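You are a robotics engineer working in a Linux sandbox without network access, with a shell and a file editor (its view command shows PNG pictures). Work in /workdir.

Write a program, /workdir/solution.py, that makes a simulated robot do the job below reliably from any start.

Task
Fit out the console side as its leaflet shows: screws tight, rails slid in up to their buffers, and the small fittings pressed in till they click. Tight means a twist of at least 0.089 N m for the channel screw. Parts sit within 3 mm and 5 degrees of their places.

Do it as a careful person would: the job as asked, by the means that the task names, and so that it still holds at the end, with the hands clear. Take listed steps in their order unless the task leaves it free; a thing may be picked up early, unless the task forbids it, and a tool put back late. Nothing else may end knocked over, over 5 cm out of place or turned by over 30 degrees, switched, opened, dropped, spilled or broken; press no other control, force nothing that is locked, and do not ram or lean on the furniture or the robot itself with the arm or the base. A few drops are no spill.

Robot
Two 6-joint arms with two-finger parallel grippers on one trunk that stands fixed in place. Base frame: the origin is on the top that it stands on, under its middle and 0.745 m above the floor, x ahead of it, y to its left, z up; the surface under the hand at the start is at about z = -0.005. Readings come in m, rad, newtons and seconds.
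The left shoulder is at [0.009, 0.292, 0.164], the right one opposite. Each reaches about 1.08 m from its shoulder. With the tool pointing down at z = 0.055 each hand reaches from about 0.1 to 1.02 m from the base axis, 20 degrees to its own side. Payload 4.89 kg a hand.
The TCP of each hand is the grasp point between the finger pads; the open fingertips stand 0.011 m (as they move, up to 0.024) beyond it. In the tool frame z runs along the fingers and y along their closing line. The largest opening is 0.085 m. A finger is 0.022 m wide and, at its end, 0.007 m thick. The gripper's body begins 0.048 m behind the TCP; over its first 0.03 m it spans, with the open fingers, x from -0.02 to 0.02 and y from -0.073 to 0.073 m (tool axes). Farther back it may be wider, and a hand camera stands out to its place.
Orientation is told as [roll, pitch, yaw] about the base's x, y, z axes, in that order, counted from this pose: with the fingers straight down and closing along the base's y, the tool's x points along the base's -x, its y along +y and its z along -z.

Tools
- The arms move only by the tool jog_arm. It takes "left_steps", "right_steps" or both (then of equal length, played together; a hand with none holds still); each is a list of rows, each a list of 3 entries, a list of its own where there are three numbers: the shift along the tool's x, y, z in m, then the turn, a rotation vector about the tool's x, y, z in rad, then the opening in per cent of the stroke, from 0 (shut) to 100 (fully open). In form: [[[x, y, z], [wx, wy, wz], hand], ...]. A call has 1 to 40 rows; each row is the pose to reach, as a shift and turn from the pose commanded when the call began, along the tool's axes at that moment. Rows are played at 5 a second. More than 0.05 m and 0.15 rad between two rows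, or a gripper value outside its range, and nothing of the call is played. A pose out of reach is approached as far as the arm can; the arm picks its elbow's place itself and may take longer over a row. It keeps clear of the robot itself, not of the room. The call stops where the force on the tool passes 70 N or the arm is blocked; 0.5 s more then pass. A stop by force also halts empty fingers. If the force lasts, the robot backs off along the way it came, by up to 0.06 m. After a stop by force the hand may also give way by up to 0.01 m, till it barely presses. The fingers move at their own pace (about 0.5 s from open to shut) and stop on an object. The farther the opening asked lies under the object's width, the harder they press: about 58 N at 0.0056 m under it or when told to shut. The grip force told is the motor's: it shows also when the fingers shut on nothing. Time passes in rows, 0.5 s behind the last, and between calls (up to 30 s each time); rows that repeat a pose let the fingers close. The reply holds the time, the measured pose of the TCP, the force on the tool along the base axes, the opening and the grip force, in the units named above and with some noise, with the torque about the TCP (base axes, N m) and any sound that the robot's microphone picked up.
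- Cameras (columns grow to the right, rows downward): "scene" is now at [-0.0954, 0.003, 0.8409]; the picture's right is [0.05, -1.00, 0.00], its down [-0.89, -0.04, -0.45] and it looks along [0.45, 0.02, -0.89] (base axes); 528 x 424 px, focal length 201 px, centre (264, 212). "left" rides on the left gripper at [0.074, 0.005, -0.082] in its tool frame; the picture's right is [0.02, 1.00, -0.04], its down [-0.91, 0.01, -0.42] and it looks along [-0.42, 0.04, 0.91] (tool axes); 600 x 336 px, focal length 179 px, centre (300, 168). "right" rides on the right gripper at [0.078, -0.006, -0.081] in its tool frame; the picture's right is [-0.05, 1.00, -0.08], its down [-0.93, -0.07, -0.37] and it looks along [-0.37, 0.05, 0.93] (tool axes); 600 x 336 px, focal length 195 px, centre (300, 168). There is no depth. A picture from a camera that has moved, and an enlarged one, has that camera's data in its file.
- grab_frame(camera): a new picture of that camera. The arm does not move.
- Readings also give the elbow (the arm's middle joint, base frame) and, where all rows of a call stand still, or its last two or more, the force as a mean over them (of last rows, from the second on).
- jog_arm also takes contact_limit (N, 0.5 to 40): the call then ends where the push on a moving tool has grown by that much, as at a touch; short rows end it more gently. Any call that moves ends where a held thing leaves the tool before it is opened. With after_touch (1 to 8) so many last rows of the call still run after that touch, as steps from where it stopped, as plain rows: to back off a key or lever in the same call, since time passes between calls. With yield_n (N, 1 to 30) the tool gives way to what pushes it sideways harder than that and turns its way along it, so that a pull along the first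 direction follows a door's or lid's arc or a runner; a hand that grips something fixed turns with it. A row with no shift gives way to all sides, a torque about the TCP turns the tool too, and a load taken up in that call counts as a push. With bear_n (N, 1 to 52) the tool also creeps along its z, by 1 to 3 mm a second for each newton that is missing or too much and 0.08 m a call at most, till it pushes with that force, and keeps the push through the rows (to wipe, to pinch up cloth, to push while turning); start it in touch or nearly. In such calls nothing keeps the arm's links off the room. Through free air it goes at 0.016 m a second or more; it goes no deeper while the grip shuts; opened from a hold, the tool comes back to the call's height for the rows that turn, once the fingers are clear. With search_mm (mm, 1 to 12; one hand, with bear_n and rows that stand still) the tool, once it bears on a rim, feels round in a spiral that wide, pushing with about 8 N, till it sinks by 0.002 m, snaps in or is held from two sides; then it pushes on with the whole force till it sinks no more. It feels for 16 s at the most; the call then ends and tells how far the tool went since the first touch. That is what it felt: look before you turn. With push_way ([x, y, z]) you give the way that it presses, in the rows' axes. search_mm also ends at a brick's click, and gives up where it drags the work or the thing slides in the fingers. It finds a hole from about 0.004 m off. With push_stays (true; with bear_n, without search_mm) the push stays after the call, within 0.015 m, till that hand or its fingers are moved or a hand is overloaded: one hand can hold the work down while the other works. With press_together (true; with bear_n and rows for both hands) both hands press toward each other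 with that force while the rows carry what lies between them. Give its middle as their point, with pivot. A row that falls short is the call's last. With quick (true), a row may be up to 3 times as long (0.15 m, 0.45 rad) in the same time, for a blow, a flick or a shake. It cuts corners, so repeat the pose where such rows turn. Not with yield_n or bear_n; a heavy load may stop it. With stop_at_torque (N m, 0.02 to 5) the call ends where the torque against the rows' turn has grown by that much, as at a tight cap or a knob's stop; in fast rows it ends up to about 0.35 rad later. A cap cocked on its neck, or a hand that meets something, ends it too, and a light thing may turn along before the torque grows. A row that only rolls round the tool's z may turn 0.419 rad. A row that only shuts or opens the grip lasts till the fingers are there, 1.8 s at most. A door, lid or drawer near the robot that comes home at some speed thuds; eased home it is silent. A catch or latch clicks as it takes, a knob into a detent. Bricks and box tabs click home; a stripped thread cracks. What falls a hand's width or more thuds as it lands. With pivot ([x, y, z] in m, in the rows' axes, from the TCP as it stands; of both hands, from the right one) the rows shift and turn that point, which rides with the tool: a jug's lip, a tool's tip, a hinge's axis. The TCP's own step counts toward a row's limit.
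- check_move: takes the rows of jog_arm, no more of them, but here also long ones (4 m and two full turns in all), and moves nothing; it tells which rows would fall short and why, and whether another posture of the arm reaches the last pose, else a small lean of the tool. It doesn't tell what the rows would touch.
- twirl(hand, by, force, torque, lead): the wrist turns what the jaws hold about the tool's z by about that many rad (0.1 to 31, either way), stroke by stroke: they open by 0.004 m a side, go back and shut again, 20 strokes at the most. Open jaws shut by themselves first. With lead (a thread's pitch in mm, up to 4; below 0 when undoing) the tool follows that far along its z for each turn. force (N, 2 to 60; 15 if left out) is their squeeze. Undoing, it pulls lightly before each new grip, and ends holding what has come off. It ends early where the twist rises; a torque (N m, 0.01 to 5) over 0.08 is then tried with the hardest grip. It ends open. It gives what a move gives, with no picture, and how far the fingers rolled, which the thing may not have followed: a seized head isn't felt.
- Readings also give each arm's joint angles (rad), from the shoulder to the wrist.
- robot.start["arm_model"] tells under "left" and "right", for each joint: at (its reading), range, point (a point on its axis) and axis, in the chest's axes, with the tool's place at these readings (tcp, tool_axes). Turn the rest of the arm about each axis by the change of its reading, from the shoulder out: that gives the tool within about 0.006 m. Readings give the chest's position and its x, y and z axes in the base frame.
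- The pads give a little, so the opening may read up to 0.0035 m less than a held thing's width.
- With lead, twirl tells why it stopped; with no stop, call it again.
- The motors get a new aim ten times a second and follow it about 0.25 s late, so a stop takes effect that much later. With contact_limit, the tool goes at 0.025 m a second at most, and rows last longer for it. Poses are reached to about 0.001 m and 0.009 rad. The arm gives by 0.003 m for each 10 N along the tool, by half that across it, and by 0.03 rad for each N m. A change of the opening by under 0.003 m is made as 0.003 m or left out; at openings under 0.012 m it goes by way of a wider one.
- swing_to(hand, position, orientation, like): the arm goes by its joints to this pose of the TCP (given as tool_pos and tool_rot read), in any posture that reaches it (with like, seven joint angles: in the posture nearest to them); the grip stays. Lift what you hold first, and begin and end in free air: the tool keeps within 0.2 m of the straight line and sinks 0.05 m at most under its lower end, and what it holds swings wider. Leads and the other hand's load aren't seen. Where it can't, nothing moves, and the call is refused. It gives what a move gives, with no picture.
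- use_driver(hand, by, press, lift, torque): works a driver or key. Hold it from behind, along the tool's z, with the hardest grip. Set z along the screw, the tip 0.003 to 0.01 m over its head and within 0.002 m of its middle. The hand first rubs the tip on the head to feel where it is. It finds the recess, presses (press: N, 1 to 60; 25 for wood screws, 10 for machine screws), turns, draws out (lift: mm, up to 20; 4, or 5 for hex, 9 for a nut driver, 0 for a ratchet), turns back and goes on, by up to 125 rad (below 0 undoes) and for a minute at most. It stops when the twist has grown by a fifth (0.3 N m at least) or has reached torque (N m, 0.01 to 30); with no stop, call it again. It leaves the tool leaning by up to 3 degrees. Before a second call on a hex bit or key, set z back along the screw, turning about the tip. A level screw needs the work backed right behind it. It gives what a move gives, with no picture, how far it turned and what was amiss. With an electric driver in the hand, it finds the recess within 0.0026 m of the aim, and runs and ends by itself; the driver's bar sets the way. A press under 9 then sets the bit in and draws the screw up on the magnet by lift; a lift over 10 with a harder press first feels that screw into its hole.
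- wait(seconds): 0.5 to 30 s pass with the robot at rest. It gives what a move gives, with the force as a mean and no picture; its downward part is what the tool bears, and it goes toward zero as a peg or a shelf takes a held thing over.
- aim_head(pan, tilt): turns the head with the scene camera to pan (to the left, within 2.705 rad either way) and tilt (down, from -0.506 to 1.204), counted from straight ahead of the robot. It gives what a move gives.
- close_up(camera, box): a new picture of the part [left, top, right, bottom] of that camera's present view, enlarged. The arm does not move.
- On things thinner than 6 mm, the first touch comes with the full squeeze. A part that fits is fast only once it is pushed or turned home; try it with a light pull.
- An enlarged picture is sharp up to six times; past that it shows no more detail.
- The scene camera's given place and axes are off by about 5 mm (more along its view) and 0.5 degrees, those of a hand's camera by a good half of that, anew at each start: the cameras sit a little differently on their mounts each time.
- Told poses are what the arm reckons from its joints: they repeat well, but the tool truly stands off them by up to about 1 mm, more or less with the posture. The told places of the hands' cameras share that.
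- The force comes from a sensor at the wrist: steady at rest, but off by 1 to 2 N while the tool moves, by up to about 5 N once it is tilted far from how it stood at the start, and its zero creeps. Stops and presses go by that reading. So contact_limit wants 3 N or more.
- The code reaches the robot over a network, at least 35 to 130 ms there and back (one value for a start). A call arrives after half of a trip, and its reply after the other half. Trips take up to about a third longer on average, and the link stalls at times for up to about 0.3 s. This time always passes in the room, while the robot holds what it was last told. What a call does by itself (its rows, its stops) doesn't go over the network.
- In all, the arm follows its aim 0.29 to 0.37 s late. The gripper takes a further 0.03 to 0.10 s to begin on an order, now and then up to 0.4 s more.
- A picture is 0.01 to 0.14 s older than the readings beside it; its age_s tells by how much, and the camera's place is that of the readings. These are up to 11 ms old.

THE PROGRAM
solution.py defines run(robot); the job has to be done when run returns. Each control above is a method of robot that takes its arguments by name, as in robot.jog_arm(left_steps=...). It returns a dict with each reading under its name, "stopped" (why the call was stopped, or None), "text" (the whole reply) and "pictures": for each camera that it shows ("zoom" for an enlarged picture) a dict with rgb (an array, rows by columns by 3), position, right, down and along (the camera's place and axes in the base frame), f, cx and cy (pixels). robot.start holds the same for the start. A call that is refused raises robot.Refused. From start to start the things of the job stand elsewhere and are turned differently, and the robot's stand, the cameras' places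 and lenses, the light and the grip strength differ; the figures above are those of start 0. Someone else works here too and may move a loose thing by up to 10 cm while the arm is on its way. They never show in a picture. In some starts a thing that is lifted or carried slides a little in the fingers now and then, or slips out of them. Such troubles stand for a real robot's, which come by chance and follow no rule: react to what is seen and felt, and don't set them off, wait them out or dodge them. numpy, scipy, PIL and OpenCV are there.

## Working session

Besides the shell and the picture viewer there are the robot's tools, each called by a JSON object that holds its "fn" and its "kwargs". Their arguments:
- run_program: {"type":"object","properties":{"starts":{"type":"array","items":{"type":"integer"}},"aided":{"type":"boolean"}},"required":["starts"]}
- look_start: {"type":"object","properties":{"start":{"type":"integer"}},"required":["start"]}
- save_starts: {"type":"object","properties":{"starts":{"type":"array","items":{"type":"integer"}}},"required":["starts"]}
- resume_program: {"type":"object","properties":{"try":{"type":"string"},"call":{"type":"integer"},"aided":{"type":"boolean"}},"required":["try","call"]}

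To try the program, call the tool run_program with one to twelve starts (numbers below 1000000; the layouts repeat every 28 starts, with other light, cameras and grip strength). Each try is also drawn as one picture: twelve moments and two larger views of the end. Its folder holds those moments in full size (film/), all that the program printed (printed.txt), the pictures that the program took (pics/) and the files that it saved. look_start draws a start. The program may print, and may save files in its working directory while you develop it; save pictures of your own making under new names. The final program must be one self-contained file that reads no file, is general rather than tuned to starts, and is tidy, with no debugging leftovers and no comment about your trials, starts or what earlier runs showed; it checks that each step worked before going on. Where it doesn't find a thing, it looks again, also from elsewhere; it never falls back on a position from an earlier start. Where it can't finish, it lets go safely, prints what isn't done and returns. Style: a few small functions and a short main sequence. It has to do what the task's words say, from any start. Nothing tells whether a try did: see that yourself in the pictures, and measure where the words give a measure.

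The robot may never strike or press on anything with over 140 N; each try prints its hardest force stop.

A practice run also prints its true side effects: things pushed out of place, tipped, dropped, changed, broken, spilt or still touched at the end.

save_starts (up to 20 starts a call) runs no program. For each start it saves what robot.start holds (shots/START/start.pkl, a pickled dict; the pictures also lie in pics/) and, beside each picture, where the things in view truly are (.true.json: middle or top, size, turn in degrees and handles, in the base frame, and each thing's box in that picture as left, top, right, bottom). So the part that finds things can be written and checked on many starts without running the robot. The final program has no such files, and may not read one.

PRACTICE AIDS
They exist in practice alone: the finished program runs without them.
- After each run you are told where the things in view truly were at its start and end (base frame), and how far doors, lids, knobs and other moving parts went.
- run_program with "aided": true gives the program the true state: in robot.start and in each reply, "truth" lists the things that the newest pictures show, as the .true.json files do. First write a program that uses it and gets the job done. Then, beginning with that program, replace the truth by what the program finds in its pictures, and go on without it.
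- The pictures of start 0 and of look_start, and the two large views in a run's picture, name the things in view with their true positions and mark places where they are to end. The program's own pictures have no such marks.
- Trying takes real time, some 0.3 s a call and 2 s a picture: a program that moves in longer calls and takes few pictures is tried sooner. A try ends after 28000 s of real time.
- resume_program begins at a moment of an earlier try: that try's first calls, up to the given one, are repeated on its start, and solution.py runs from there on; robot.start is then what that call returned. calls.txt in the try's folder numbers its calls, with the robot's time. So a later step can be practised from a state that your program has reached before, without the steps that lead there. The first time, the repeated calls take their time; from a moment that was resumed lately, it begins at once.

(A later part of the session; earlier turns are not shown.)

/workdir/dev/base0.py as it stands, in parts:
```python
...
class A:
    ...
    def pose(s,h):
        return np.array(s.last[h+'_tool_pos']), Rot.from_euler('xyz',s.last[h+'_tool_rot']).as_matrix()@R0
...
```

```bash
cd /workdir; ls runs; head -42 runs/004*/printed.txt | cut -c1-200; grep -n -A8 -B3 "contact" runs/004*/printed.txt | head -40| cut -c1-300
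```

```text
002_start0
003_start0
004_start0
004_start28
==> runs/004_start0/printed.txt <==
go left [0.33  0.072 0.29 ] err [-0.0004  0.0001 -0.0001] [0.    0.004 0.   ] None 1.9 []
   w 3.0 [0.3297, 0.0721, 0.2899] [0.0, 0.0, 0.0] [1.62, 1.36, -0.32]
   w 4.1 [0.3297, 0.0721, 0.2899] [0.0, 0.0, 0.0] [1.58, 1.36, -0.31]
   w 5.2 [0.3297, 0.0721, 0.2899] [0.0, 0.0, 0.0] [1.61, 1.37, -0.31]
go left [0.367 0.072 0.2  ] err [0.0003 0.0004 0.0001] [ 0.    -0.001  0.   ] None 6.5 []
   w 7.6 [0.3673, 0.0723, 0.2003] [0.0, 0.0, 0.0] [-0.01, 0.84, 0.18]
   w 8.6 [0.3673, 0.0723, 0.2003] [0.0, 0.0, 0.0] [-0.04, 0.81, 0.2]
go left [0.337 0.072 0.14 ] err [ 0.     -0.0006  0.0003] [0. 0. 0.] None 9.9 []
   w 11.0 [0.3367, 0.0715, 0.1403] [0.0, 0.0, 0.0] [1.09, 0.8, 0.21]
   w 12.1 [0.3367, 0.0715, 0.1402] [0.0, 0.0, 0.0] [1.09, 0.79, 0.19]
go left [0.307 0.072 0.14 ] err [ 0.0007  0.     -0.0005] [0.    0.002 0.   ] None 13.1 []
   w 14.1 [0.3073, 0.0721, 0.1394] [0.0, 0.0, 0.0] [1.21, 0.71, -0.57]
   w 15.2 [0.3073, 0.0721, 0.1394] [0.0, 0.0, 0.0] [1.21, 0.68, -0.6]
go left [0.307 0.072 0.14 ] err [0.0003 0.0001 0.0003] [ 0.     0.    -0.001] None 17.2 []
   w 18.3 [0.3073, 0.0721, 0.1403] [0.0, 0.0, 0.798] [0.77, 1.33, -0.21]
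   w 19.4 [0.3073, 0.0721, 0.1403] [0.0, 0.0, 0.798] [0.76, 1.31, -0.19]
go left [0.307 0.072 0.14 ] err [-0.0004  0.      0.0001] [ 0.002 -0.     0.002] None 21.4 []
   w 22.5 [0.3065, 0.072, 0.1401] [0.002, 0.0, 1.572] [1.43, 0.78, -0.49]
   w 23.6 [0.3065, 0.072, 0.1401] [0.002, 0.0, 1.572] [1.42, 0.8, -0.48]
go left [0.307 0.072 0.14 ] err [ 0.0003 -0.0003 -0.0004] [-0.002  0.     0.001] None 27.8 []
   w 28.9 [0.3073, 0.0717, 0.1396] [-0.002, 0.0, -0.798] [1.14, 0.34, -0.17]
   w 29.9 [0.3073, 0.0717, 0.1396] [-0.002, 0.0, -0.798] [1.14, 0.34, -0.19]
go left [0.307 0.072 0.14 ] err [0.     0.     0.0005] [ 0.005  0.002 -0.001] None 32.0 []
   w 33.0 [0.3071, 0.072, 0.1405] [0.005, -0.002, -1.569] [0.49, 0.73, -0.68]
   w 34.1 [0.3071, 0.072, 0.1405] [0.005, -0.002, -1.569] [0.49, 0.73, -0.7]
go left [0.307 0.072 0.12 ] err [-0.0006  0.     -0.0004] [ 0.005 -0.003 -0.   ] None 37.3 []
   w 38.4 [0.3064, 0.0721, 0.1196] [0.005, 0.403, -0.002] [1.52, 0.71, 0.81]
   w 39.5 [0.3064, 0.0721, 0.1196] [0.005, 0.403, -0.002] [1.55, 0.71, 0.81]
go left [0.307 0.072 0.12 ] err [0.0005 0.0003 0.0005] [-0.002 -0.     0.   ] None 41.6 []
   w 42.7 [0.3075, 0.0721, 0.1204] [-0.002, -0.3, 0.0] [-0.47, 0.74, -0.89]
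   w 43.8 [0.3075, 0.0721, 0.1204] [-0.002, -0.3, 0.0] [-0.46, 0.77, -0.9]
go left [0.307 0.072 0.12 ] err [0.     0.     0.0002] [0.001 0.005 0.002] None 45.4 []
   w 46.5 [0.3069, 0.0722, 0.1198] [0.401, -0.005, 0.0] [3.05, 0.62, 0.59]
   w 47.5 [0.3069, 0.0722, 0.1198] [0.401, -0.005, 0.0] [3.05, 0.66, 0.57]
go left [0.307 0.072 0.12 ] err [ 0.      0.     -0.0004] [ 0.004 -0.002  0.004] None 49.6 []
   w 50.6 [0.3071, 0.0719, 0.1197] [-0.396, 0.003, 0.003] [-1.22, -0.18, -0.37]
   w 51.7 [0.3071, 0.0719, 0.1197] [-0.396, 0.003, 0.003] [-1.22, -0.19, -0.39]
go left [0.307 0.172 0.08 ] err [-0.0004 -0.0005 -0.0001] [-0.009 -0.002 -0.002] None 53.1 []
   w 54.2 [0.3066, 0.1715, 0.0797] [-0.005, 0.002, -0.001] [0.7, 0.63, 0.31]
   w 55.3 [0.3066, 0.1715, 0.0798] [-0.005, 0.002, -0.001] [0.71, 0.63, 0.27]
go left [ 0.307 -0.028  0.08 ] err [-0.0001  0.0003  0.    ] [ 0.     0.    -0.002] None 57.1 []
   w 58.2 [0.3069, -0.0276, 0.0799] [-0.004, 0.0, -0.002] [0.72, 0.61, -0.97]

==> runs/004_start28/printed.txt <==
go left [0.33  0.072 0.29 ] err [0.     0.0003 0.0002] [-0.002  0.004 -0.   ] None 1.7 []
   w 2.8 [0.3302, 0.0721, 0.2902] [-0.002, 0.0, -0.002] [0.48, 0.37, -0.1]
   w 3.9 [0.3302, 0.0721, 0.2901] [-0.002, 0.0, -0.002] [0.46, 0.36, -0.12]
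   w 5.0 [0.3302, 0.0721, 0.2902] [-0.002, 0.0, -0.002] [0.47, 0.39, -0.1]
go left [0.367 0.072 0.2  ] err [-0.0002  0.      0.    ] [-0.002 -0.002  0.   ] None 6.4 []
   w 7.5 [0.3667, 0.0721, 0.1999] [-0.002, 0.0, 0.0] [-0.71, -0.29, 0.13]
   w 8.6 [0.3667, 0.072, 0.1999] [-0.002, 0.0, 0.0] [-0.71, -0.28, 0.13]
go left [0.337 0.072 0.14 ] err [ 0.0005  0.0008 -0.0003] [-0.002  0.002 -0.   ] None 9.9 []
   w 11.0 [0.3376, 0.0728, 0.1399] [-0.002, 0.0, 0.0] [-0.27, 0.37, 0.91]
   w 12.1 [0.3375, 0.0728, 0.1399] [-0.002, 0.0, 0.0] [-0.28, 0.36, 0.89]
go left [0.307 0.072 0.14 ] err [-0.0006 -0.0002 -0.0006] [0.007 0.002 0.   ] None 13.2 []
   w 14.3 [0.3062, 0.0715, 0.1396] [0.007, 0.0, 0.0] [-0.11, 0.74, 0.39]
   w 15.4 [0.3062, 0.0715, 0.1396] [0.007, 0.0, 0.0] [-0.14, 0.68, 0.35]
go left [0.307 0.072 0.14 ] err [ 0.0001 -0.0005  0.0006] [ 0.002 -0.001 -0.003] None 17.5 []
   w 18.6 [0.3071, 0.0715, 0.1406] [0.001, 0.002, 0.796] [-0.48, 0.04, 0.07]
   w 19.7 [0.3071, 0.0715, 0.1406] [0.001, 0.002, 0.796] [-0.49, 0.09, 0.1]
go left [0.307 0.072 0.14 ] err [ 0.0002  0.     -0.0006] [-0.002  0.     0.006] None 21.8 []
   w 22.9 [0.3072, 0.072, 0.1395] [-0.002, 0.0, 1.573] [0.09, 0.01, 0.24]
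   w 24.0 [0.3072, 0.072, 0.1394] [-0.002, 0.0, 1.573] [0.08, 0.01, 0.22]
go left [0.307 0.072 0.14 ] err [0.0008 0.0002 0.0002] [-0.005  0.004  0.002] None 28.3 []
   w 29.4 [0.3078, 0.0722, 0.1402] [-0.005, -0.004, -0.796] [0.01, -0.25, 0.34]
   w 30.5 [0.3078, 0.0722, 0.1402] [-0.005, -0.004, -0.796] [0.02, -0.25, 0.26]
go left [0.307 0.072 0.14 ] err [-0.0007  0.0001 -0.0001] [-0.002 -0.    -0.006] None 32.6 []
   w 33.7 [0.3063, 0.0721, 0.1399] [-0.002, 0.0, -1.572] [-0.47, 0.17, 0.26]
   w 34.8 [0.3063, 0.0721, 0.1399] [-0.002, 0.0, -1.572] [-0.49, 0.22, 0.25]
go left [0.307 0.072 0.12 ] err [ 0.0005 -0.0004 -0.0001] [0.007 0.002 0.   ] None 38.1 []
   w 39.2 [0.3075, 0.0717, 0.1199] [0.007, 0.398, -0.002] [-0.26, 0.29, 0.14]
   w 40.3 [0.3075, 0.0717, 0.1199] [0.007, 0.398, -0.002] [-0.25, 0.27, 0.14]
go left [0.307 0.072 0.12 ] err [-0.0002  0.0006  0.0006] [-0.003  0.002  0.004] None 42.3 []
   w 43.4 [0.3067, 0.0725, 0.1207] [-0.004, -0.302, 0.004] [-0.21, -0.13, 0.72]
   w 44.5 [0.3067, 0.0725, 0.1207] [-0.004, -0.302, 0.004] [-0.18, -0.13, 0.7]
go left [0.307 0.072 0.12 ] err [-0.0004 -0.0001 -0.0005] [-0.002 -0.001  0.002] None 46.2 []
   w 47.3 [0.3068, 0.0719, 0.1195] [0.398, 0.0, 0.002] [-0.53, 0.16, -0.01]
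   w 48.5 [0.3068, 0.0719, 0.1194] [0.398, 0.0, 0.002] [-0.52, 0.18, 0.0]
go left [0.307 0.072 0.12 ] err [-0.0001 -0.0003  0.    ] [ 0.005 -0.002  0.001] None 50.6 []
   w 51.7 [0.3071, 0.0716, 0.12] [-0.395, 0.002, 0.002] [-0.34, -0.02, 0.53]
   w 52.8 [0.3071, 0.0716, 0.12] [-0.395, 0.002, 0.002] [-0.36, -0.02, 0.53]
go left [0.307 0.172 0.08 ] err [0.0003 0.0006 0.0008] [-0.007  0.005 -0.   ] None 54.3 []
   w 55.4 [0.3073, 0.1726, 0.0807] [-0.004, -0.005, 0.0] [-0.13, 0.0, 0.22]
   w 56.5 [0.3073, 0.1726, 0.0807] [-0.004, -0.005, 0.0] [-0.13, -0.02, 0.22]
go left [ 0.307 -0.028  0.08 ] err [-0.0005 -0.0002 -0.0014] [ 0.    -0.003  0.   ] None 58.8 []
   w 59.9 [0.3067, -0.0282, 0.0786] [0.002, 0.003, 0.0] [-0.43, 0.15, 0.28]
runs/004_start0/printed.txt-63-time: 84.4
runs/004_start0/printed.txt-64-left_tool_pos: [0.2468, 0.0723, 0.0603]
runs/004_start0/printed.txt-65-left_tool_rot: [0.003, 0.0, 0.004]
runs/004_start0/printed.txt:66:left_contact_force: [0.6, 0.4, 0.5]
runs/004_start0/printed.txt-67-left_ft_torque: [-0.07, 0.06, 0.01]
runs/004_start0/printed.txt-68-left_gripper_width: 0.0
runs/004_start0/printed.txt-69-left_finger_force: 42.1
runs/004_start0/printed.txt-70-left_joint angles: [0.733, 0.01, 0.0, 2.381, 2.388, 1.574, 0.737]
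runs/004_start0/printed.txt-71-left_elbow: [0.0579, 0.4119, 0.589]
runs/004_start0/printed.txt-72-right_tool_pos: [0.3874, -0.4055, 0.279]
runs/004_start0/printed.txt-73-right_tool_rot: [0.0, 0.0, 0.0]
runs/004_start0/printed.txt:74:right_contact_force: [0.1, 0.0, 0.1]
runs/004_start0/printed.txt-75-right_ft_torque: [0.01, 0.01, -0.01]
runs/004_start0/printed.txt-76-right_gripper_width: 0.0853
runs/004_start0/printed.txt-77-right_finger_force: 0.1
runs/004_start0/printed.txt-78-right_joint angles: [-0.379, -0.469, 0.0, 2.096, 1.627, 1.571, -0.377]
runs/004_start0/printed.txt-79-right_elbow: [-0.116, -0.3421, 0.543]
runs/004_start0/printed.txt-80-left joints allow a turn about the tool's z of: [3.665, -2.269]
runs/004_start0/printed.txt-81-chest position: [0.0001, -0.0, 0.1641]
runs/004_start0/printed.txt-82-chest axes: [[1.0, 0.0, 0.0], [0.0, 1.0, 0.0], [0.0, 0.0, 1.0]]
--
runs/004_start0/printed.txt-153-time: 178.0
runs/004_start0/printed.txt-154-left_tool_pos: [0.3615, 0.4196, 0.2494]
runs/004_start0/printed.txt-155-left_tool_rot: [0.0, -0.003, 0.004]
runs/004_start0/printed.txt:156:left_contact_force: [0.7, -0.1, -0.2]
runs/004_start0/printed.txt-157-left_ft_torque: [0.0, 0.07, 0.0]
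runs/004_start0/printed.txt-158-left_gripper_width: 0.0853
runs/004_start0/printed.txt-159-left_finger_force: 0.0
runs/004_start0/printed.txt-160-left_joint angles: [-0.461, -0.548, 0.0, 2.21, 1.667, 1.569, -0.456]
runs/004_start0/printed.txt-161-left_elbow: [-0.135, 0.3159, 0.5268]
runs/004_start0/printed.txt-162-right_tool_pos: [0.2465, 0.0721, 0.0605]
runs/004_start0/printed.txt-163-right_tool_rot: [0.0, 0.0, -0.002]
runs/004_start0/printed.txt:164:right_contact_force: [0.1, 0.5, 0.9]
runs/004_start0/printed.txt-165-right_ft_torque: [-0.06, 0.0, 0.03]
runs/004_start0/printed.txt-166-right_gripper_width: 0.0
runs/004_start0/printed.txt-167-right_finger_force: 47.9
runs/004_start0/printed.txt-168-right_joint angles: [0.951, 0.293, 0.0, 2.032, 2.325, 1.571, 0.953]
runs/004_start0/printed.txt-169-right_elbow: [0.1259, -0.316, 0.571]
runs/004_start0/printed.txt-170-right joints allow a turn about the tool's z of: [2.094, -4.014]
runs/004_start0/printed.txt-171-chest position: [0.0001, -0.0, 0.1641]
```

```bash
cd /workdir; cat > dev/ba0.py <<'EOF'
import pickle,sys,numpy as np,cv2
from scipy.optimize import least_squares
from scipy.spatial.transform import Rotation as Rot
np.set_printoptions(precision=3,suppress=True,linewidth=200)
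def holes(rgb):
    g=rgb.astype(np.float32).mean(2)
    bg=cv2.morphologyEx(cv2.GaussianBlur(g,(0,0),1.0),cv2.MORPH_CLOSE,cv2.getStructuringElement(cv2.MORPH_ELLIPSE,(31,31)))
    m=((g<0.7*bg)&(bg>0.75*np.percentile(g,97))).astype(np.uint8)
    n,lab,st,c=cv2.connectedComponentsWithStats(m)
    out=[]
    for i in range(1,n):
        x,y,w,h,a=st[i]
        if a<4 or x<6 or y<6 or x+w>g.shape[1]-6 or y+h>g.shape[0]-6: continue
        sl=np.s_[y-6:y+h+6,x-6:x+w+6]
        d=cv2.distanceTransform((lab[sl]!=i).astype(np.uint8),cv2.DIST_L2,3)
        ring=g[sl][(d>2.5)&(d<5)]; lv=np.median(ring)
        if ring.min()<0.8*lv: continue
        wt=np.clip((0.93*lv-g[sl])/(0.5*lv),0,1)*(d<2.5)
        yy,xx=np.mgrid[sl]
        out.append([(wt*xx).sum()/wt.sum()+.5,(wt*yy).sum()/wt.sum()+.5,wt.sum()])
    return np.array(out).reshape(-1,3)
def cam(p): 
    R=np.array([p['right'],p['down'],p['along']]).T; u,_,v=np.linalg.svd(R); return np.array(p['position']),u@v
if __name__=='__main__':
  for run in sys.argv[1:]:
    D=pickle.load(open(run+'/D.pkl','rb'))
    for hand in('left','right'):
        V=[d for d in D if d['h']==hand]
        P=None;obs=[]
        for k,d in enumerate(V):
            p=d['pic'];t,R=cam(p);H=holes(p['rgb'])
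            r=np.c_[(H[:,0]-p['cx'])/p['f'],(H[:,1]-p['cy'])/p['f'],np.ones(len(H))]@R.T
            X=t+r*((0.032-t[2])/r[:,2:])
            if P is None:
                P=X[(abs(X[:,0]-.307)<.12)&(abs(X[:,1]-.072)<.15)][:,:2]; print(len(P))
            for x,hh in zip(X,H):
                e=np.linalg.norm(P-x[:2],axis=1)
                if e.min()<0.007: obs.append((k,e.argmin(),hh[0],hh[1]))
        obs=np.array(obs);ki=obs[:,0].astype(int);pi=obs[:,1].astype(int)
        T=np.array([cam(d['pic'])[0] for d in V]);RR=np.array([cam(d['pic'])[1] for d in V]);f=V[0]['pic']['f']
        for sig in (1e-6,5e-4):
            def res(x):
                dt,dr,z,fs,k1=x[:3],x[3:6],x[6],x[7],x[8];PP=x[9:9+2*len(P)].reshape(-1,2);E=x[9+2*len(P):].reshape(-1,6)
                X=np.c_[PP,np.full(len(P),z)][pi]
                t=T+RR@dt+E[:,:3];R=Rot.from_rotvec(E[:,3:]).as_matrix()@RR@Rot.from_rotvec(dr).as_matrix()
                c=np.einsum('nij,ni->nj',R[ki],X-t[ki]);u=c[:,:2]/c[:,2:]
                u=u*(1+k1*(u**2).sum(1,keepdims=True))
                return np.r_[((u*f*(1+fs)+[300,168])-obs[:,2:]).ravel()/0.1,(E/[sig,sig,sig,2*sig,2*sig,2*sig]).ravel()]
            s=least_squares(res,np.r_[np.zeros(6),.032,0,0,P.ravel(),np.zeros(6*len(V))],loss='soft_l1',f_scale=2,x_scale=1e-3)
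            x=s.x;r=s.fun[:2*len(obs)]*.1
            print(run,hand,sig,len(obs),'rms',r.std().round(3),'dt',x[:3]*1e3,'dr',x[3:6]*1e3,'z',x[6].round(5),'f,k',x[7:9])
        E=x[9+2*len(P):].reshape(-1,6)*1e3
        print(E.T.round(2))
        PP=x[9:9+2*len(P)].reshape(-1,2); np.save(f'/tmp/P_{run[-2:]}_{hand}.npy',PP)
EOF
python3 dev/ba0.py runs/004_start0 runs/004_start28
```

```text
9
runs/004_start0 left 1e-06 121 rms 0.143 dt [-0.145  0.446  0.415] dr [-1.43  -3.489 -2.545] z 0.0365 f,k [0.    0.001]
runs/004_start0 left 0.0005 121 rms 0.036 dt [-0.16   0.579  0.462] dr [-1.268 -3.741 -2.181] z 0.0366 f,k [-0. -0.]
[[ 0.07  0.06 -0.09  0.08  0.09  0.    0.01  0.01 -0.13 -0.13  0.04  0.02  0.13 -0.19 -0.05 -0.    0.11 -0.08  0.21 -0.14]
 [-0.06 -0.15 -0.07 -0.04 -0.09 -0.07 -0.06  0.02 -0.05  0.04 -0.08  0.09  0.2  -0.11  0.14  0.07 -0.03  0.13  0.12 -0.  ]
 [ 0.12  0.11 -0.12 -0.15 -0.01 -0.01  0.04 -0.25  0.14  0.04  0.16 -0.09  0.11 -0.12 -0.03 -0.02 -0.    0.   -0.05  0.11]
 [-0.2   0.09 -0.28 -0.22 -0.72  0.32 -0.1   0.    0.1   0.04  0.11  0.03  0.38 -0.01  0.   -0.23 -0.04 -0.31 -0.32  0.03]
 [-0.19 -0.35 -0.08 -0.18  0.07 -0.18 -0.33 -0.09  0.09  0.24 -0.15 -0.27 -0.15  0.11  0.03 -0.1  -0.05  0.05 -0.07  0.01]
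 [-0.12 -0.17  0.13  0.02  0.04  0.3  -0.15 -0.2   0.27  0.04 -0.65  0.32  0.39 -0.15 -0.12 -0.26  0.06  0.22  0.11  0.06]]
10
runs/004_start0 right 1e-06 122 rms 0.14 dt [-1.468  0.806 -3.134] dr [ 1.392  2.61  -6.638] z 0.03658 f,k [0. 0.]
runs/004_start0 right 0.0005 122 rms 0.032 dt [-1.66   1.033 -2.896] dr [ 2.525  3.14  -6.404] z 0.03648 f,k [-0.002  0.   ]
[[ 0.09  0.13  0.05  0.08  0.02  0.35  0.13 -0.05  0.02  0.1   0.04  0.02 -0.1  -0.13 -0.21 -0.08 -0.21 -0.08 -0.06 -0.09]
 [-0.01  0.03 -0.2   0.15  0.21 -0.01  0.04 -0.01  0.12 -0.13 -0.02  0.12 -0.09  0.   -0.16 -0.03 -0.08 -0.1   0.01  0.17]
 [-0.1   0.02  0.18  0.04 -0.23 -0.09 -0.01  0.09  0.1   0.01  0.03  0.17 -0.24 -0.09 -0.09  0.01  0.05  0.    0.04  0.1 ]
 [-0.2  -0.13  0.12 -0.43 -0.52  0.3   0.12 -0.24  0.09 -0.06  0.29 -0.24  0.12 -0.11 -0.09 -0.05 -0.3  -0.02 -0.3  -0.15]
 [-0.3  -0.21  0.03 -0.06  0.37 -0.62 -0.5  -0.22  0.09 -0.11 -0.01  0.28 -0.25  0.08  0.12 -0.1  -0.05 -0.02  0.    0.04]
 [-0.2  -0.08 -0.24  0.22  0.04 -0.1  -0.52 -0.32  0.02  0.05  0.17 -0.11 -0.22  0.08 -0.01  0.11  0.44  0.23  0.33  0.18]]
10
runs/004_start28 left 1e-06 154 rms 0.157 dt [-2.033 -0.15  -1.686] dr [ 0.311 -2.534  3.661] z 0.03677 f,k [-0.001 -0.001]
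runs/004_start28 left 0.0005 154 rms 0.031 dt [-2.016  0.224 -1.75 ] dr [ 1.729 -2.248  2.799] z 0.0369 f,k [-0.002 -0.   ]
[[ 0.08  0.1   0.03 -0.01  0.19  0.15  0.09  0.12  0.14  0.05 -0.04 -0.17  0.08 -0.01 -0.25 -0.07 -0.08 -0.19 -0.18 -0.02]
 [-0.01  0.13  0.19  0.33  0.04  0.17 -0.1   0.15 -0.02 -0.16 -0.18 -0.02 -0.16 -0.07  0.    0.06  0.09 -0.2  -0.08 -0.16]
 [-0.18 -0.19 -0.11 -0.   -0.15  0.09  0.12 -0.2   0.04  0.14  0.02  0.08  0.18  0.02  0.09  0.09 -0.18  0.13 -0.11  0.1 ]
 [ 0.11 -0.22  0.4  -0.19  1.06  0.18  0.53  0.01 -0.36 -0.45  0.1   0.29  0.04 -0.12  0.05  0.06  0.21  0.28  0.33  0.16]
 [-0.02  0.09  0.11 -0.16 -0.75 -0.1   0.06  0.    0.16 -0.28  0.2   0.29 -0.19  0.01  0.11 -0.04  0.03 -0.03  0.18  0.02]
 [ 0.    0.3  -0.4   0.36  0.02 -0.21  0.31  0.19 -0.05 -0.61  0.17  0.22  0.09  0.05  0.2   0.09 -0.56 -0.3  -0.41  0.17]]
9
runs/004_start28 right 1e-06 117 rms 0.171 dt [-1.796 -0.638 -3.755] dr [0.513 2.159 0.771] z 0.03644 f,k [-0.004 -0.   ]
runs/004_start28 right 0.0005 117 rms 0.033 dt [-1.681 -0.54  -4.199] dr [1.034 1.746 0.154] z 0.03639 f,k [-0.001 -0.   ]
[[-0.12 -0.05  0.05 -0.07 -0.06  0.04  0.05  0.13  0.11  0.06 -0.03  0.17 -0.04  0.27 -0.09 -0.02 -0.13  0.12 -0.23 -0.18]
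 [ 0.19 -0.02  0.07  0.18  0.14  0.13  0.05  0.09 -0.08 -0.18 -0.19 -0.18  0.05  0.04  0.12 -0.19  0.06 -0.14  0.01 -0.15]
 [-0.02 -0.04  0.09  0.03 -0.15 -0.18 -0.06  0.17 -0.17  0.11 -0.01 -0.06  0.16  0.14 -0.02 -0.12  0.02  0.1   0.    0.03]
 [ 0.03  0.41  0.06  0.14  0.75 -0.33 -0.28  0.15 -0.38 -0.14  0.04 -0.14  0.32  0.16  0.53 -0.05 -0.1  -0.27 -0.1  -0.14]
 [ 0.13  0.13 -0.19  0.13 -0.08  0.34  0.32 -0.17  0.22  0.02  0.27  0.35  0.41 -0.19 -0.15 -0.09  0.15 -0.01  0.22 -0.  ]
 [-0.24 -0.38  0.02 -0.11  0.07 -0.02  0.3  -0.56  0.32 -0.19 -0.03  0.11  0.01 -0.03  0.48 -0.11  0.17  0.13 -0.3   0.04]]
```

```bash
cd /workdir; cat > /tmp/t.py <<'EOF'
import sys;sys.path.insert(0,'dev')
from ba0 import *
D=pickle.load(open('runs/004_start0/D.pkl','rb'))
T={}
for d in D:
    for x in d['truth']['things'] if isinstance(d['truth'],dict) else d['truth']:
        x.pop('box',None);T[str(x)]=x
seen=set()
for x in T.values():
    if x['name'] not in seen and 'runner' not in x['name']: print(x)
    seen.add(x['name'])
pts=[]
for hand,dt,dr,z in(('left',[-0.16,0.579,0.462],[-1.268,-3.741,-2.181],.0366),('right',[-1.66,1.033,-2.896],[2.525,3.14,-6.404],.0365)):
  for d in D:
    if d['h']!=hand: continue
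    p=d['pic'];t,R=cam(p);t=t+R@np.array(dt)*1e-3;R=R@Rot.from_rotvec(np.array(dr)*1e-3).as_matrix();H=holes(p['rgb'])
    r=np.c_[(H[:,0]-p['cx'])/p['f'],(H[:,1]-p['cy'])/p['f'],np.ones(len(H))]@R.T
    s=((z-t[2])/r[:,2:]);X=t+r*s
    area=H[:,2]*s[:,0]**3/p['f']**2/(t[2]-z)
    pts+=list(np.c_[X[:,:2],2*np.sqrt(abs(area)/np.pi)])
pts=np.array(pts);C=[]
while len(pts):
    m=np.linalg.norm(pts[:,:2]-pts[0,:2],axis=1)<.002
    if m.sum()>4:C.append(np.r_[np.median(pts[m],0),m.sum()*1e-3])
    pts=pts[~m]
C=np.array(C);B=C[C[:,2]>.007];c=B[:,:2].mean(0);print(len(B),c)
u=np.linalg.svd(C[:,:2]-C[:,:2].mean(0))[2][0]
b=B[B[:,0]<c[0]];u=np.linalg.svd(b[:,:2]-b[:,:2].mean(0))[2][0];u*=-np.sign(u[1]);print(np.degrees(np.arctan2(u[1],u[0])))
Q=np.c_[(C[:,:2]-c)@u,(C[:,:2]-c)@[-u[1],u[0]],C[:,2:]]*1e3
print(Q[np.lexsort((Q[:,0],(Q[:,1]/4).round()))].round(2))
EOF
python3 /tmp/t.py
```

```text
{'name': 'release catch', 'centre': [0.336, -0.221, 0.016], 'size': [0.044, 0.012, 0.018], 'yaw': -91.0, 'tilt': 0, 'foot_top_z': [0.007, 0.025]}
{'name': 'panel clip', 'centre': [0.291, -0.28, 0.016], 'size': [0.016, 0.034, 0.026], 'yaw': -1.0, 'tilt': 0, 'foot_top_z': [0.003, 0.029]}
{'name': 'channel screw', 'centre': [0.245, -0.189, 0.013], 'size': [0.009, 0.009, 0.016], 'yaw': -91.0, 'tilt': 0, 'foot_top_z': [0.005, 0.021]}
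{'name': 'fluted dowel', 'centre': [0.202, -0.163, 0.014], 'size': [0.008, 0.008, 0.03], 'yaw': -91.0, 'tilt': 0, 'foot_top_z': [-0.001, 0.029]}
{'name': 'console side', 'centre': [0.322, 0.049, 0.028], 'size': [0.3, 0.24, 0.018], 'yaw': -91.0, 'tilt': 0, 'foot_top_z': [0.019, 0.037]}
{'name': 'console side leaflet', 'centre': [0.601, 0.111, 0.127], 'size': [0.42, 0.193, 0.265], 'yaw': -99.0, 'tilt': 0, 'foot_top_z': [-0.005, 0.26]}
{'name': 'cross screwdriver', 'centre': [0.5, -0.194, 0.096], 'size': [0.032, 0.028, 0.19], 'yaw': -121.0, 'tilt': 1, 'foot_top_z': [0.0, 0.191]}
{'name': 'tool block', 'centre': [0.479, -0.229, 0.03], 'size': [0.19, 0.07, 0.07], 'yaw': -121.0, 'tilt': 0, 'foot_top_z': [-0.005, 0.065]}
{'name': 'electric cross screwdriver', 'centre': [0.456, -0.266, 0.154], 'size': [0.042, 0.042, 0.134], 'yaw': -121.0, 'tilt': 0, 'foot_top_z': [0.086, 0.221]}
{'name': 'electric cross screwdriver shaft', 'centre': [0.457, -0.266, 0.05], 'moves': 'turns', 'axis': [-0.01, 0.0, 1.0], 'pivot': [0.458, -0.266, 0.001], 'now': 0.1, 'shut_open': [0.0, 360.0]}
6 [0.321 0.049]
-91.24253428588602
[[-109.91 -106.85    7.92   32.  ]
 [   0.08 -106.82    7.9    28.  ]
 [ 110.03 -106.85    7.86   19.  ]
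 [ 130.86  -54.87    4.97   22.  ]
 [-130.93  -44.86    4.98   34.  ]
 [ -90.89  -44.87    3.97   32.  ]
 [  24.03  -44.85    3.97   25.  ]
 [  63.98  -44.86    4.97   26.  ]
 [ 130.85  -34.85    4.93   22.  ]
 [ 130.79   35.04    4.8    21.  ]
 [-130.96   45.04    4.82   25.  ]
 [ -90.97   45.05    3.8    28.  ]
 [  23.97   45.02    3.83   27.  ]
 [  63.88   45.      4.84   23.  ]
 [ 130.72   55.      4.74   18.  ]
 [-109.98  106.87    7.45   16.  ]
 [  -0.06  106.83    7.44   19.  ]
 [ 109.83  106.81    7.55   11.  ]]
```

```bash
cd /workdir
cat dev/base0.py > solution.py; cat >> solution.py <<'EOF'
def run(robot):
    a=A(robot); h='right'
    p,R=a.pose(h); rng=np.random.default_rng(0)
    def mv(d,w=(0,0,0),n=1,hold=0,op=100,**kw):
        nonlocal p,R
        d=np.array(d)*1e-3;w=np.array(w)*1e-3
        rows=[[list(d*k/n),list(w*k/n),op] for k in list(range(1,n+1))+[n]*hold]
        a.last=robot.jog_arm(right_steps=rows,**kw)
        p=p+R@d;R=R@Rot.from_rotvec(w).as_matrix()
        q,S=a.pose(h)
        a.last=robot.wait(seconds=.5)
        q2,S2=a.pose(h)
        print((d*1e3).round(2),(w*1e3).round(1),n,hold,'err',(R.T@(q-p)*1e3).round(1),(Rot.from_matrix(R.T@S).as_rotvec()*1e3).round(),(R.T@(q2-p)*1e3).round(1),(Rot.from_matrix(R.T@S2).as_rotvec()*1e3).round())
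    for i in range(4): mv([.1,0,0])
    for i in range(4): mv([0,.3,0])
    for i in range(3): mv([0,0,.7])
    for i in range(3): mv([0,0,0],[1,0,0])
    for i in range(3): mv([0,0,0],[0,0,3])
    for i in range(2): mv([0,0,0],[0,6,0])
    for i in range(6): mv(rng.uniform(-20,20,3),rng.uniform(-30,30,3),2)
    for i in range(4): mv(rng.uniform(-20,20,3),rng.uniform(-30,30,3),2,3)
    for i in range(4): mv(rng.uniform(-20,20,3).round(),(0,0,0),1,0)
EOF
```

```text
(no output)
```

{"fn": "run_program", "kwargs": {"starts": [0], "aided": true}}

```text
start 0: the program ran to its end; ended at 72 s after 66 calls; force stops 0; side effects: none; picture: runs/005_start0/film.png
truly, at the start (base frame, m): runner channel middle [0.22, 0.39, 0.007], turned -83.0 degrees; runner rail middle [0.395, 0.377, 0.017], turned -75.0 degrees; runner channel middle [0.287, 0.389, 0.007], turned -85.0 degrees; runner rail middle [0.462, 0.373, 0.017], turned -77.0 degrees; runner buffer middle [0.293, -0.17, 0.021], turned -91.0 degrees; release catch middle [0.336, -0.221, 0.016], turned -91.0 degrees; panel clip middle [0.291, -0.28, 0.016], turned -1.0 degrees; runner buffer middle [0.292, -0.21, 0.021], turned -90.0 degrees; release catch middle [0.334, -0.311, 0.016], turned -91.0 degrees; panel clip middle [0.289, -0.345, 0.016], turned -1.0 degrees; channel screw middle [0.245, -0.189, 0.013], turned -91.0 degrees; channel screw middle [0.244, -0.239, 0.013], turned -91.0 degrees; channel screw middle [0.242, -0.289, 0.013], turned -91.0 degrees; channel screw middle [0.241, -0.339, 0.013], turned -91.0 degrees; fluted dowel middle [0.202, -0.163, 0.014], turned -91.0 degrees; fluted dowel middle [0.201, -0.203, 0.014], turned -91.0 degrees
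truly, at the end (base frame, m): runner channel middle [0.22, 0.39, 0.007], turned -83.0 degrees; runner rail middle [0.395, 0.377, 0.017], turned -75.0 degrees; runner channel middle [0.287, 0.389, 0.007], turned -85.0 degrees; runner rail middle [0.462, 0.373, 0.017], turned -77.0 degrees; runner buffer middle [0.293, -0.17, 0.021], turned -91.0 degrees; release catch middle [0.336, -0.221, 0.016], turned -91.0 degrees; panel clip middle [0.291, -0.28, 0.016], turned -1.0 degrees; runner buffer middle [0.292, -0.21, 0.021], turned -90.0 degrees; release catch middle [0.334, -0.311, 0.016], turned -91.0 degrees; panel clip middle [0.289, -0.345, 0.016], turned -1.0 degrees; channel screw middle [0.245, -0.189, 0.013], turned -91.0 degrees; channel screw middle [0.244, -0.239, 0.013], turned -91.0 degrees; channel screw middle [0.242, -0.289, 0.013], turned -91.0 degrees; channel screw middle [0.241, -0.339, 0.013], turned -91.0 degrees; fluted dowel middle [0.202, -0.163, 0.014], turned -91.0 degrees; fluted dowel middle [0.201, -0.203, 0.014], turned -91.0 degrees
 0.  0.7] [0. 0. 0.] 1 0 err [-0.5 -0.1  0.3] [0. 0. 0.] [-0.5 -0.1  0.3] [0. 0. 0.]
[0.  0.  0.7] [0. 0. 0.] 1 0 err [-0.5 -0.1 -0.4] [0. 0. 0.] [-0.5 -0.1 -0.4] [0. 0. 0.]
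[0.  0.  0.7] [0. 0. 0.] 1 0 err [-0.5 -0.2  0.1] [0. 0. 0.] [-0.5 -0.2  0.1] [0. 0. 0.]
[0. 0. 0.] [1. 0. 0.] 1 0 err [-0.5 -0.2  0.1] [-1.  0.  0.] [-0.5 -0.2  0.1] [-1.  0.  0.]
[0. 0. 0.] [1. 0. 0.] 1 0 err [-0.5 -0.2  0.1] [-2.  0.  0.] [-0.5 -0.2  0.1] [-2.  0.  0.]
[0. 0. 0.] [1. 0. 0.] 1 0 err [-0.5 -0.2  0.1] [-3.  0.  0.] [-0.5 -0.2  0.1] [-3.  0.  0.]
[0. 0. 0.] [0. 0. 3.] 1 0 err [-0.5 -0.2  0.1] [-3.  0. -3.] [-0.5 -0.2  0.1] [-3.  0. -3.]
[0. 0. 0.] [0. 0. 3.] 1 0 err [-0.5 -0.2  0.1] [-3.  0.  3.] [-0.5 -0.2  0.1] [-3.  0.  3.]
[0. 0. 0.] [0. 0. 3.] 1 0 err [-0.5 -0.2  0.1] [-3.  0. -0.] [-0.5 -0.2  0.1] [-3.  0. -0.]
[0. 0. 0.] [0. 6. 0.] 1 0 err [-0.6 -0.2  0.1] [-3.  1. -0.] [-0.6 -0.2  0.1] [-3.  3. -0.]
[0. 0. 0.] [0. 6. 0.] 1 0 err [-0.6 -0.2  0.1] [-3. -3. -0.] [-0.6 -0.2  0.1] [-3. -3. -0.]
[  5.48  -9.21 -18.36] [-29.   18.8  24.8] 2 0 err [-0.   0.1 -0.3] [ 3.  1. -1.] [-0.   0.1 -0.2] [ 5.  2. -1.]
[4.27 9.18 1.74] [ 26.1  19.  -29.8] 2 0 err [ 0.1 -0.3  0.1] [-2. -1.  6.] [-0.  -0.4  0.1] [-2. -1.  6.]
[ 14.3  -18.66   9.19] [-19.5  21.8   2.5] 2 0 err [ 0.4  0.3 -0.8] [ 1. -3.  1.] [ 0.3  0.4 -0.8] [ 1. -3.  1.]
[ -8.01  -3.09 -18.87] [-22.5  10.2   8.8] 2 0 err [ 3.5 13.5  5.8] [ 9. -4. -4.] [ 3.6 13.6  5.8] [ 7. -3. -3.]
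[ 4.62 -4.65 19.89] [28.9 11.1  9. ] 2 0 err [ 3.5 13.2  5.4] [ 5. -6. -0.] [ 3.5 13.3  5.5] [ 5. -6. -2.]
[  7.54  -4.44 -14.6 ] [ 13.3   1.5 -11.4] 2 0 err [ 3.4 14.1  5.2] [ 7. -1. -4.] [ 3.4 14.1  5.3] [ 7. -1. -4.]
[-0.57 15.58 17.36] [ -8.5   4.3 -10.7] 2 3 err [ 2.9 13.6  5.3] [ 8. -3. -3.] [ 2.9 13.6  5.3] [ 8. -3. -3.]
[ 3.77 -6.48 -4.34] [ 23.4 -16.4   7.4] 2 3 err [ 3.9 13.5  4.9] [ 8. -6. -8.] [ 3.9 13.5  5. ] [ 8. -6. -8.]
[-16.64  13.31  11.48] [-15.6  22.6 -26.5] 2 3 err [ 3.1 13.4  5.8] [13. -4. -1.] [ 3.2 13.4  5.8] [13. -4. -1.]
[ -6.56 -13.99  -1.99] [ 17.8 -16.2 -26.9] 2 3 err [ 2.8 13.9  5.1] [ 8. -2. -6.] [ 2.8 13.9  5.1] [ 8. -2. -6.]
[ -4. -12. -16.] [0. 0. 0.] 1 0 err [ 2.5 14.1  5. ] [ 6. -2. -6.] [ 2.3 14.1  5.1] [ 8. -1. -5.]
[ 3. -8.  7.] [0. 0. 0.] 1 0 err [ 2.  13.9  4.8] [ 7. -2. -6.] [ 2.6 14.3  5.2] [ 8. -2. -6.]
[-12.  18.  -5.] [0. 0. 0.] 1 0 err [ 3.1 14.   5.3] [ 8. -2. -4.] [ 3.1 13.9  5.2] [ 8. -2. -4.]
[-16.   5.  17.] [0. 0. 0.] 1 0 err [ 3.2 14.1  5.5] [ 8. -0. -4.] [ 3.2 14.2  5.4] [ 8. -2. -4.]
```

```bash
cd /workdir; head -9 runs/005*/printed.txt; sed -n 42,48p runs/005*/calls.txt; sed -i "s/        q,S=a.pose(h)/        q,S=a.pose(h)\n        if a.last['stopped'] or not a.last['text'].split('\\\\n')[-1].startswith('head'): print(a.last['text'])/; s/    for i in range(4): mv(\[.1,0,0\])/    for i in range(25): mv([.2,0,0])/; s/,(R.T@(q2-p)\*1e3).round(1),.*$/,a.last['right_joint angles'])/" solution.py; tail -22 solution.py
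```

```text
[0.1 0.  0. ] [0. 0. 0.] 1 0 err [-0.2  0.1  0. ] [0. 0. 0.] [-0.2  0.1  0.1] [0. 0. 0.]
[0.1 0.  0. ] [0. 0. 0.] 1 0 err [-0.3  0.1  0. ] [0. 0. 0.] [-0.3  0.1  0.1] [0. 0. 0.]
[0.1 0.  0. ] [0. 0. 0.] 1 0 err [-0.4  0.1  0.1] [0. 0. 0.] [-0.4  0.1  0. ] [0. 0. 0.]
[0.1 0.  0. ] [0. 0. 0.] 1 0 err [-0.5  0.1  0.1] [0. 0. 0.] [-0.5  0.1  0.1] [0. 0. 0.]
[0.  0.3 0. ] [0. 0. 0.] 1 0 err [-0.5 -0.2  0.1] [0. 0. 0.] [-0.5 -0.2  0. ] [0. 0. 0.]
[0.  0.3 0. ] [0. 0. 0.] 1 0 err [-0.5  0.5  0.1] [0. 0. 0.] [-0.5  0.5  0.1] [0. 0. 0.]
[0.  0.3 0. ] [0. 0. 0.] 1 0 err [-0.5  0.2  0.1] [0. 0. 0.] [-0.5  0.2  0.1] [0. 0. 0.]
[0.  0.3 0. ] [0. 0. 0.] 1 0 err [-0.5 -0.1  0.1] [0. 0. 0.] [-0.5 -0.1  0.1] [0. 0. 0.]
[0.  0.  0.7] [0. 0. 0.] 1 0 err [-0.5 -0.1  0.3] [0. 0. 0.] [-0.5 -0.1  0.3] [0. 0. 0.]
42 43.0 s wait
43 44.1 s jog_arm
44 45.2 s wait
45 47.3 s jog_arm
46 48.3 s wait
47 49.5 s jog_arm
48 50.5 s wait
    a=A(robot); h='right'
    p,R=a.pose(h); rng=np.random.default_rng(0)
    def mv(d,w=(0,0,0),n=1,hold=0,op=100,**kw):
        nonlocal p,R
        d=np.array(d)*1e-3;w=np.array(w)*1e-3
        rows=[[list(d*k/n),list(w*k/n),op] for k in list(range(1,n+1))+[n]*hold]
        a.last=robot.jog_arm(right_steps=rows,**kw)
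        p=p+R@d;R=R@Rot.from_rotvec(w).as_matrix()
        q,S=a.pose(h)
        if a.last['stopped'] or not a.last['text'].split('\n')[-1].startswith('head'): print(a.last['text'])
        a.last=robot.wait(seconds=.5)
        q2,S2=a.pose(h)
        print((d*1e3).round(2),(w*1e3).round(1),n,hold,'err',(R.T@(q-p)*1e3).round(1),(Rot.from_matrix(R.T@S).as_rotvec()*1e3).round(),a.last['right_joint angles'])
    for i in range(25): mv([.2,0,0])
    for i in range(4): mv([0,.3,0])
    for i in range(3): mv([0,0,.7])
    for i in range(3): mv([0,0,0],[1,0,0])
    for i in range(3): mv([0,0,0],[0,0,3])
    for i in range(2): mv([0,0,0],[0,6,0])
    for i in range(6): mv(rng.uniform(-20,20,3),rng.uniform(-30,30,3),2)
    for i in range(4): mv(rng.uniform(-20,20,3),rng.uniform(-30,30,3),2,3)
    for i in range(4): mv(rng.uniform(-20,20,3).round(),(0,0,0),1,0)
```

{"fn": "run_program", "kwargs": {"starts": [0], "aided": true}}

```text
start 0: the program ran to its end; ended at 115 s after 108 calls; force stops 0; side effects: none; picture: runs/006_start0/film.png
truly, at the start (base frame, m): runner channel middle [0.22, 0.39, 0.007], turned -83.0 degrees; runner rail middle [0.395, 0.377, 0.017], turned -75.0 degrees; runner channel middle [0.287, 0.389, 0.007], turned -85.0 degrees; runner rail middle [0.462, 0.373, 0.017], turned -77.0 degrees; runner buffer middle [0.293, -0.17, 0.021], turned -91.0 degrees; release catch middle [0.336, -0.221, 0.016], turned -91.0 degrees; panel clip middle [0.291, -0.28, 0.016], turned -1.0 degrees; runner buffer middle [0.292, -0.21, 0.021], turned -90.0 degrees; release catch middle [0.334, -0.311, 0.016], turned -91.0 degrees; panel clip middle [0.289, -0.345, 0.016], turned -1.0 degrees; channel screw middle [0.245, -0.189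, 0.013], turned -91.0 degrees; channel screw middle [0.244, -0.239, 0.013], turned -91.0 degrees; channel screw middle [0.242, -0.289, 0.013], turned -91.0 degrees; channel screw middle [0.241, -0.339, 0.013], turned -91.0 degrees; fluted dowel middle [0.202, -0.163, 0.014], turned -91.0 degrees; fluted dowel middle [0.201, -0.203, 0.014], turned -91.0 degrees
truly, at the end (base frame, m): runner channel middle [0.22, 0.39, 0.007], turned -83.0 degrees; runner rail middle [0.395, 0.377, 0.017], turned -75.0 degrees; runner channel middle [0.287, 0.389, 0.007], turned -85.0 degrees; runner rail middle [0.462, 0.373, 0.017], turned -77.0 degrees; runner buffer middle [0.293, -0.17, 0.021], turned -91.0 degrees; release catch middle [0.336, -0.221, 0.016], turned -91.0 degrees; panel clip middle [0.291, -0.28, 0.016], turned -1.0 degrees; runner buffer middle [0.292, -0.21, 0.021], turned -90.0 degrees; release catch middle [0.334, -0.311, 0.016], turned -91.0 degrees; panel clip middle [0.289, -0.345, 0.016], turned -1.0 degrees; channel screw middle [0.245, -0.189, 0.013], turned -91.0 degrees; channel screw middle [0.244, -0.239, 0.013], turned -91.0 degrees; channel screw middle [0.242, -0.289, 0.013], turned -91.0 degrees; channel screw middle [0.241, -0.339, 0.013], turned -91.0 degrees; fluted dowel middle [0.202, -0.163, 0.014], turned -91.0 degrees; fluted dowel middle [0.201, -0.203, 0.014], turned -91.0 degrees
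2, 0.087, 0.051]
right_contact_force: [0.3, 0.2, -0.5]
right_ft_torque: [-0.02, 0.06, 0.0]
right_gripper_width: 0.0853
right_finger_force: 0.0
right_joint angles: [-0.436, -0.452, 0.0, 2.066, 1.545, 1.623, -0.485]
right_elbow: [-0.105, -0.335, 0.5461]
right joints allow a turn about the tool's z of: [3.491, -2.443]
chest position: [0.0001, -0.0, 0.1641]
chest axes: [[1.0, 0.0, 0.0], [0.0, 1.0, 0.0], [0.0, 0.0, 1.0]]
head pan, tilt: [0.047, 1.101]
stops so far: 1
[ 3. -8.  7.] [0. 0. 0.] 1 0 err [ 2.4 13.9  3. ] [ 1. -2. -6.] [-0.436, -0.452, 0.0, 2.066, 1.545, 1.623, -0.485]
time: 111.7
left_tool_pos: [0.5554, 0.0795, 0.2583]
left_tool_rot: [0.0, 0.0, 0.0]
left_contact_force: [0.1, 0.1, -0.2]
left_ft_torque: [-0.02, 0.01, -0.01]
left_gripper_width: 0.0853
left_finger_force: 0.2
left_joint angles: [0.377, 0.241, 0.0, 1.525, 1.766, 1.571, 0.377]
left_elbow: [0.1521, 0.3762, 0.5769]
right_tool_pos: [0.3845, -0.4133, 0.2841]
right_tool_rot: [-0.014, 0.088, 0.049]
right_contact_force: [0.2, 0.5, 0.0]
right_ft_torque: [-0.07, 0.01, 0.01]
right_gripper_width: 0.0853
right_finger_force: 0.0
right_joint angles: [-0.365, -0.419, 0.0, 2.039, 1.546, 1.62, -0.414]
right_elbow: [-0.0989, -0.352, 0.5517]
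right joints allow a turn about the tool's z of: [3.316, -2.618]
chest position: [0.0001, -0.0, 0.1641]
chest axes: [[1.0, 0.0, 0.0], [0.0, 1.0, 0.0], [0.0, 0.0, 1.0]]
head pan, tilt: [0.047, 1.101]
stops so far: 1
[-12.  18.  -5.] [0. 0. 0.] 1 0 err [ 2.3 14.2  3.6] [ 3. -1. -4.] [-0.367, -0.419, 0.0, 2.04, 1.546, 1.618, -0.415]
time: 113.7
left_tool_pos: [0.5553, 0.0796, 0.2583]
left_tool_rot: [0.0, 0.0, 0.0]
left_contact_force: [0.2, 0.1, -0.1]
left_ft_torque: [-0.02, 0.02, -0.01]
left_gripper_width: 0.0853
left_finger_force: 0.1
left_joint angles: [0.377, 0.241, 0.0, 1.525, 1.766, 1.571, 0.377]
left_elbow: [0.1521, 0.3762, 0.5769]
right_tool_pos: [0.3989, -0.4083, 0.2656]
right_tool_rot: [-0.014, 0.089, 0.051]
right_contact_force: [0.0, -0.1, -0.2]
right_ft_torque: [0.01, 0.0, 0.0]
right_gripper_width: 0.0853
right_finger_force: 0.1
right_joint angles: [-0.337, -0.372, 0.0, 2.059, 1.609, 1.616, -0.384]
right_elbow: [-0.0829, -0.3629, 0.56]
right joints allow a turn about the tool's z of: [3.316, -2.618]
chest position: [0.0001, -0.0, 0.1641]
chest axes: [[1.0, 0.0, 0.0], [0.0, 1.0, 0.0], [0.0, 0.0, 1.0]]
head pan, tilt: [0.047, 1.101]
stops so far: 1
[-16.   5.  17.] [0. 0. 0.] 1 0 err [ 2.1 13.8  3.7] [ 3. -0. -6.] [-0.337, -0.374, 0.0, 2.059, 1.611, 1.616, -0.386]
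```

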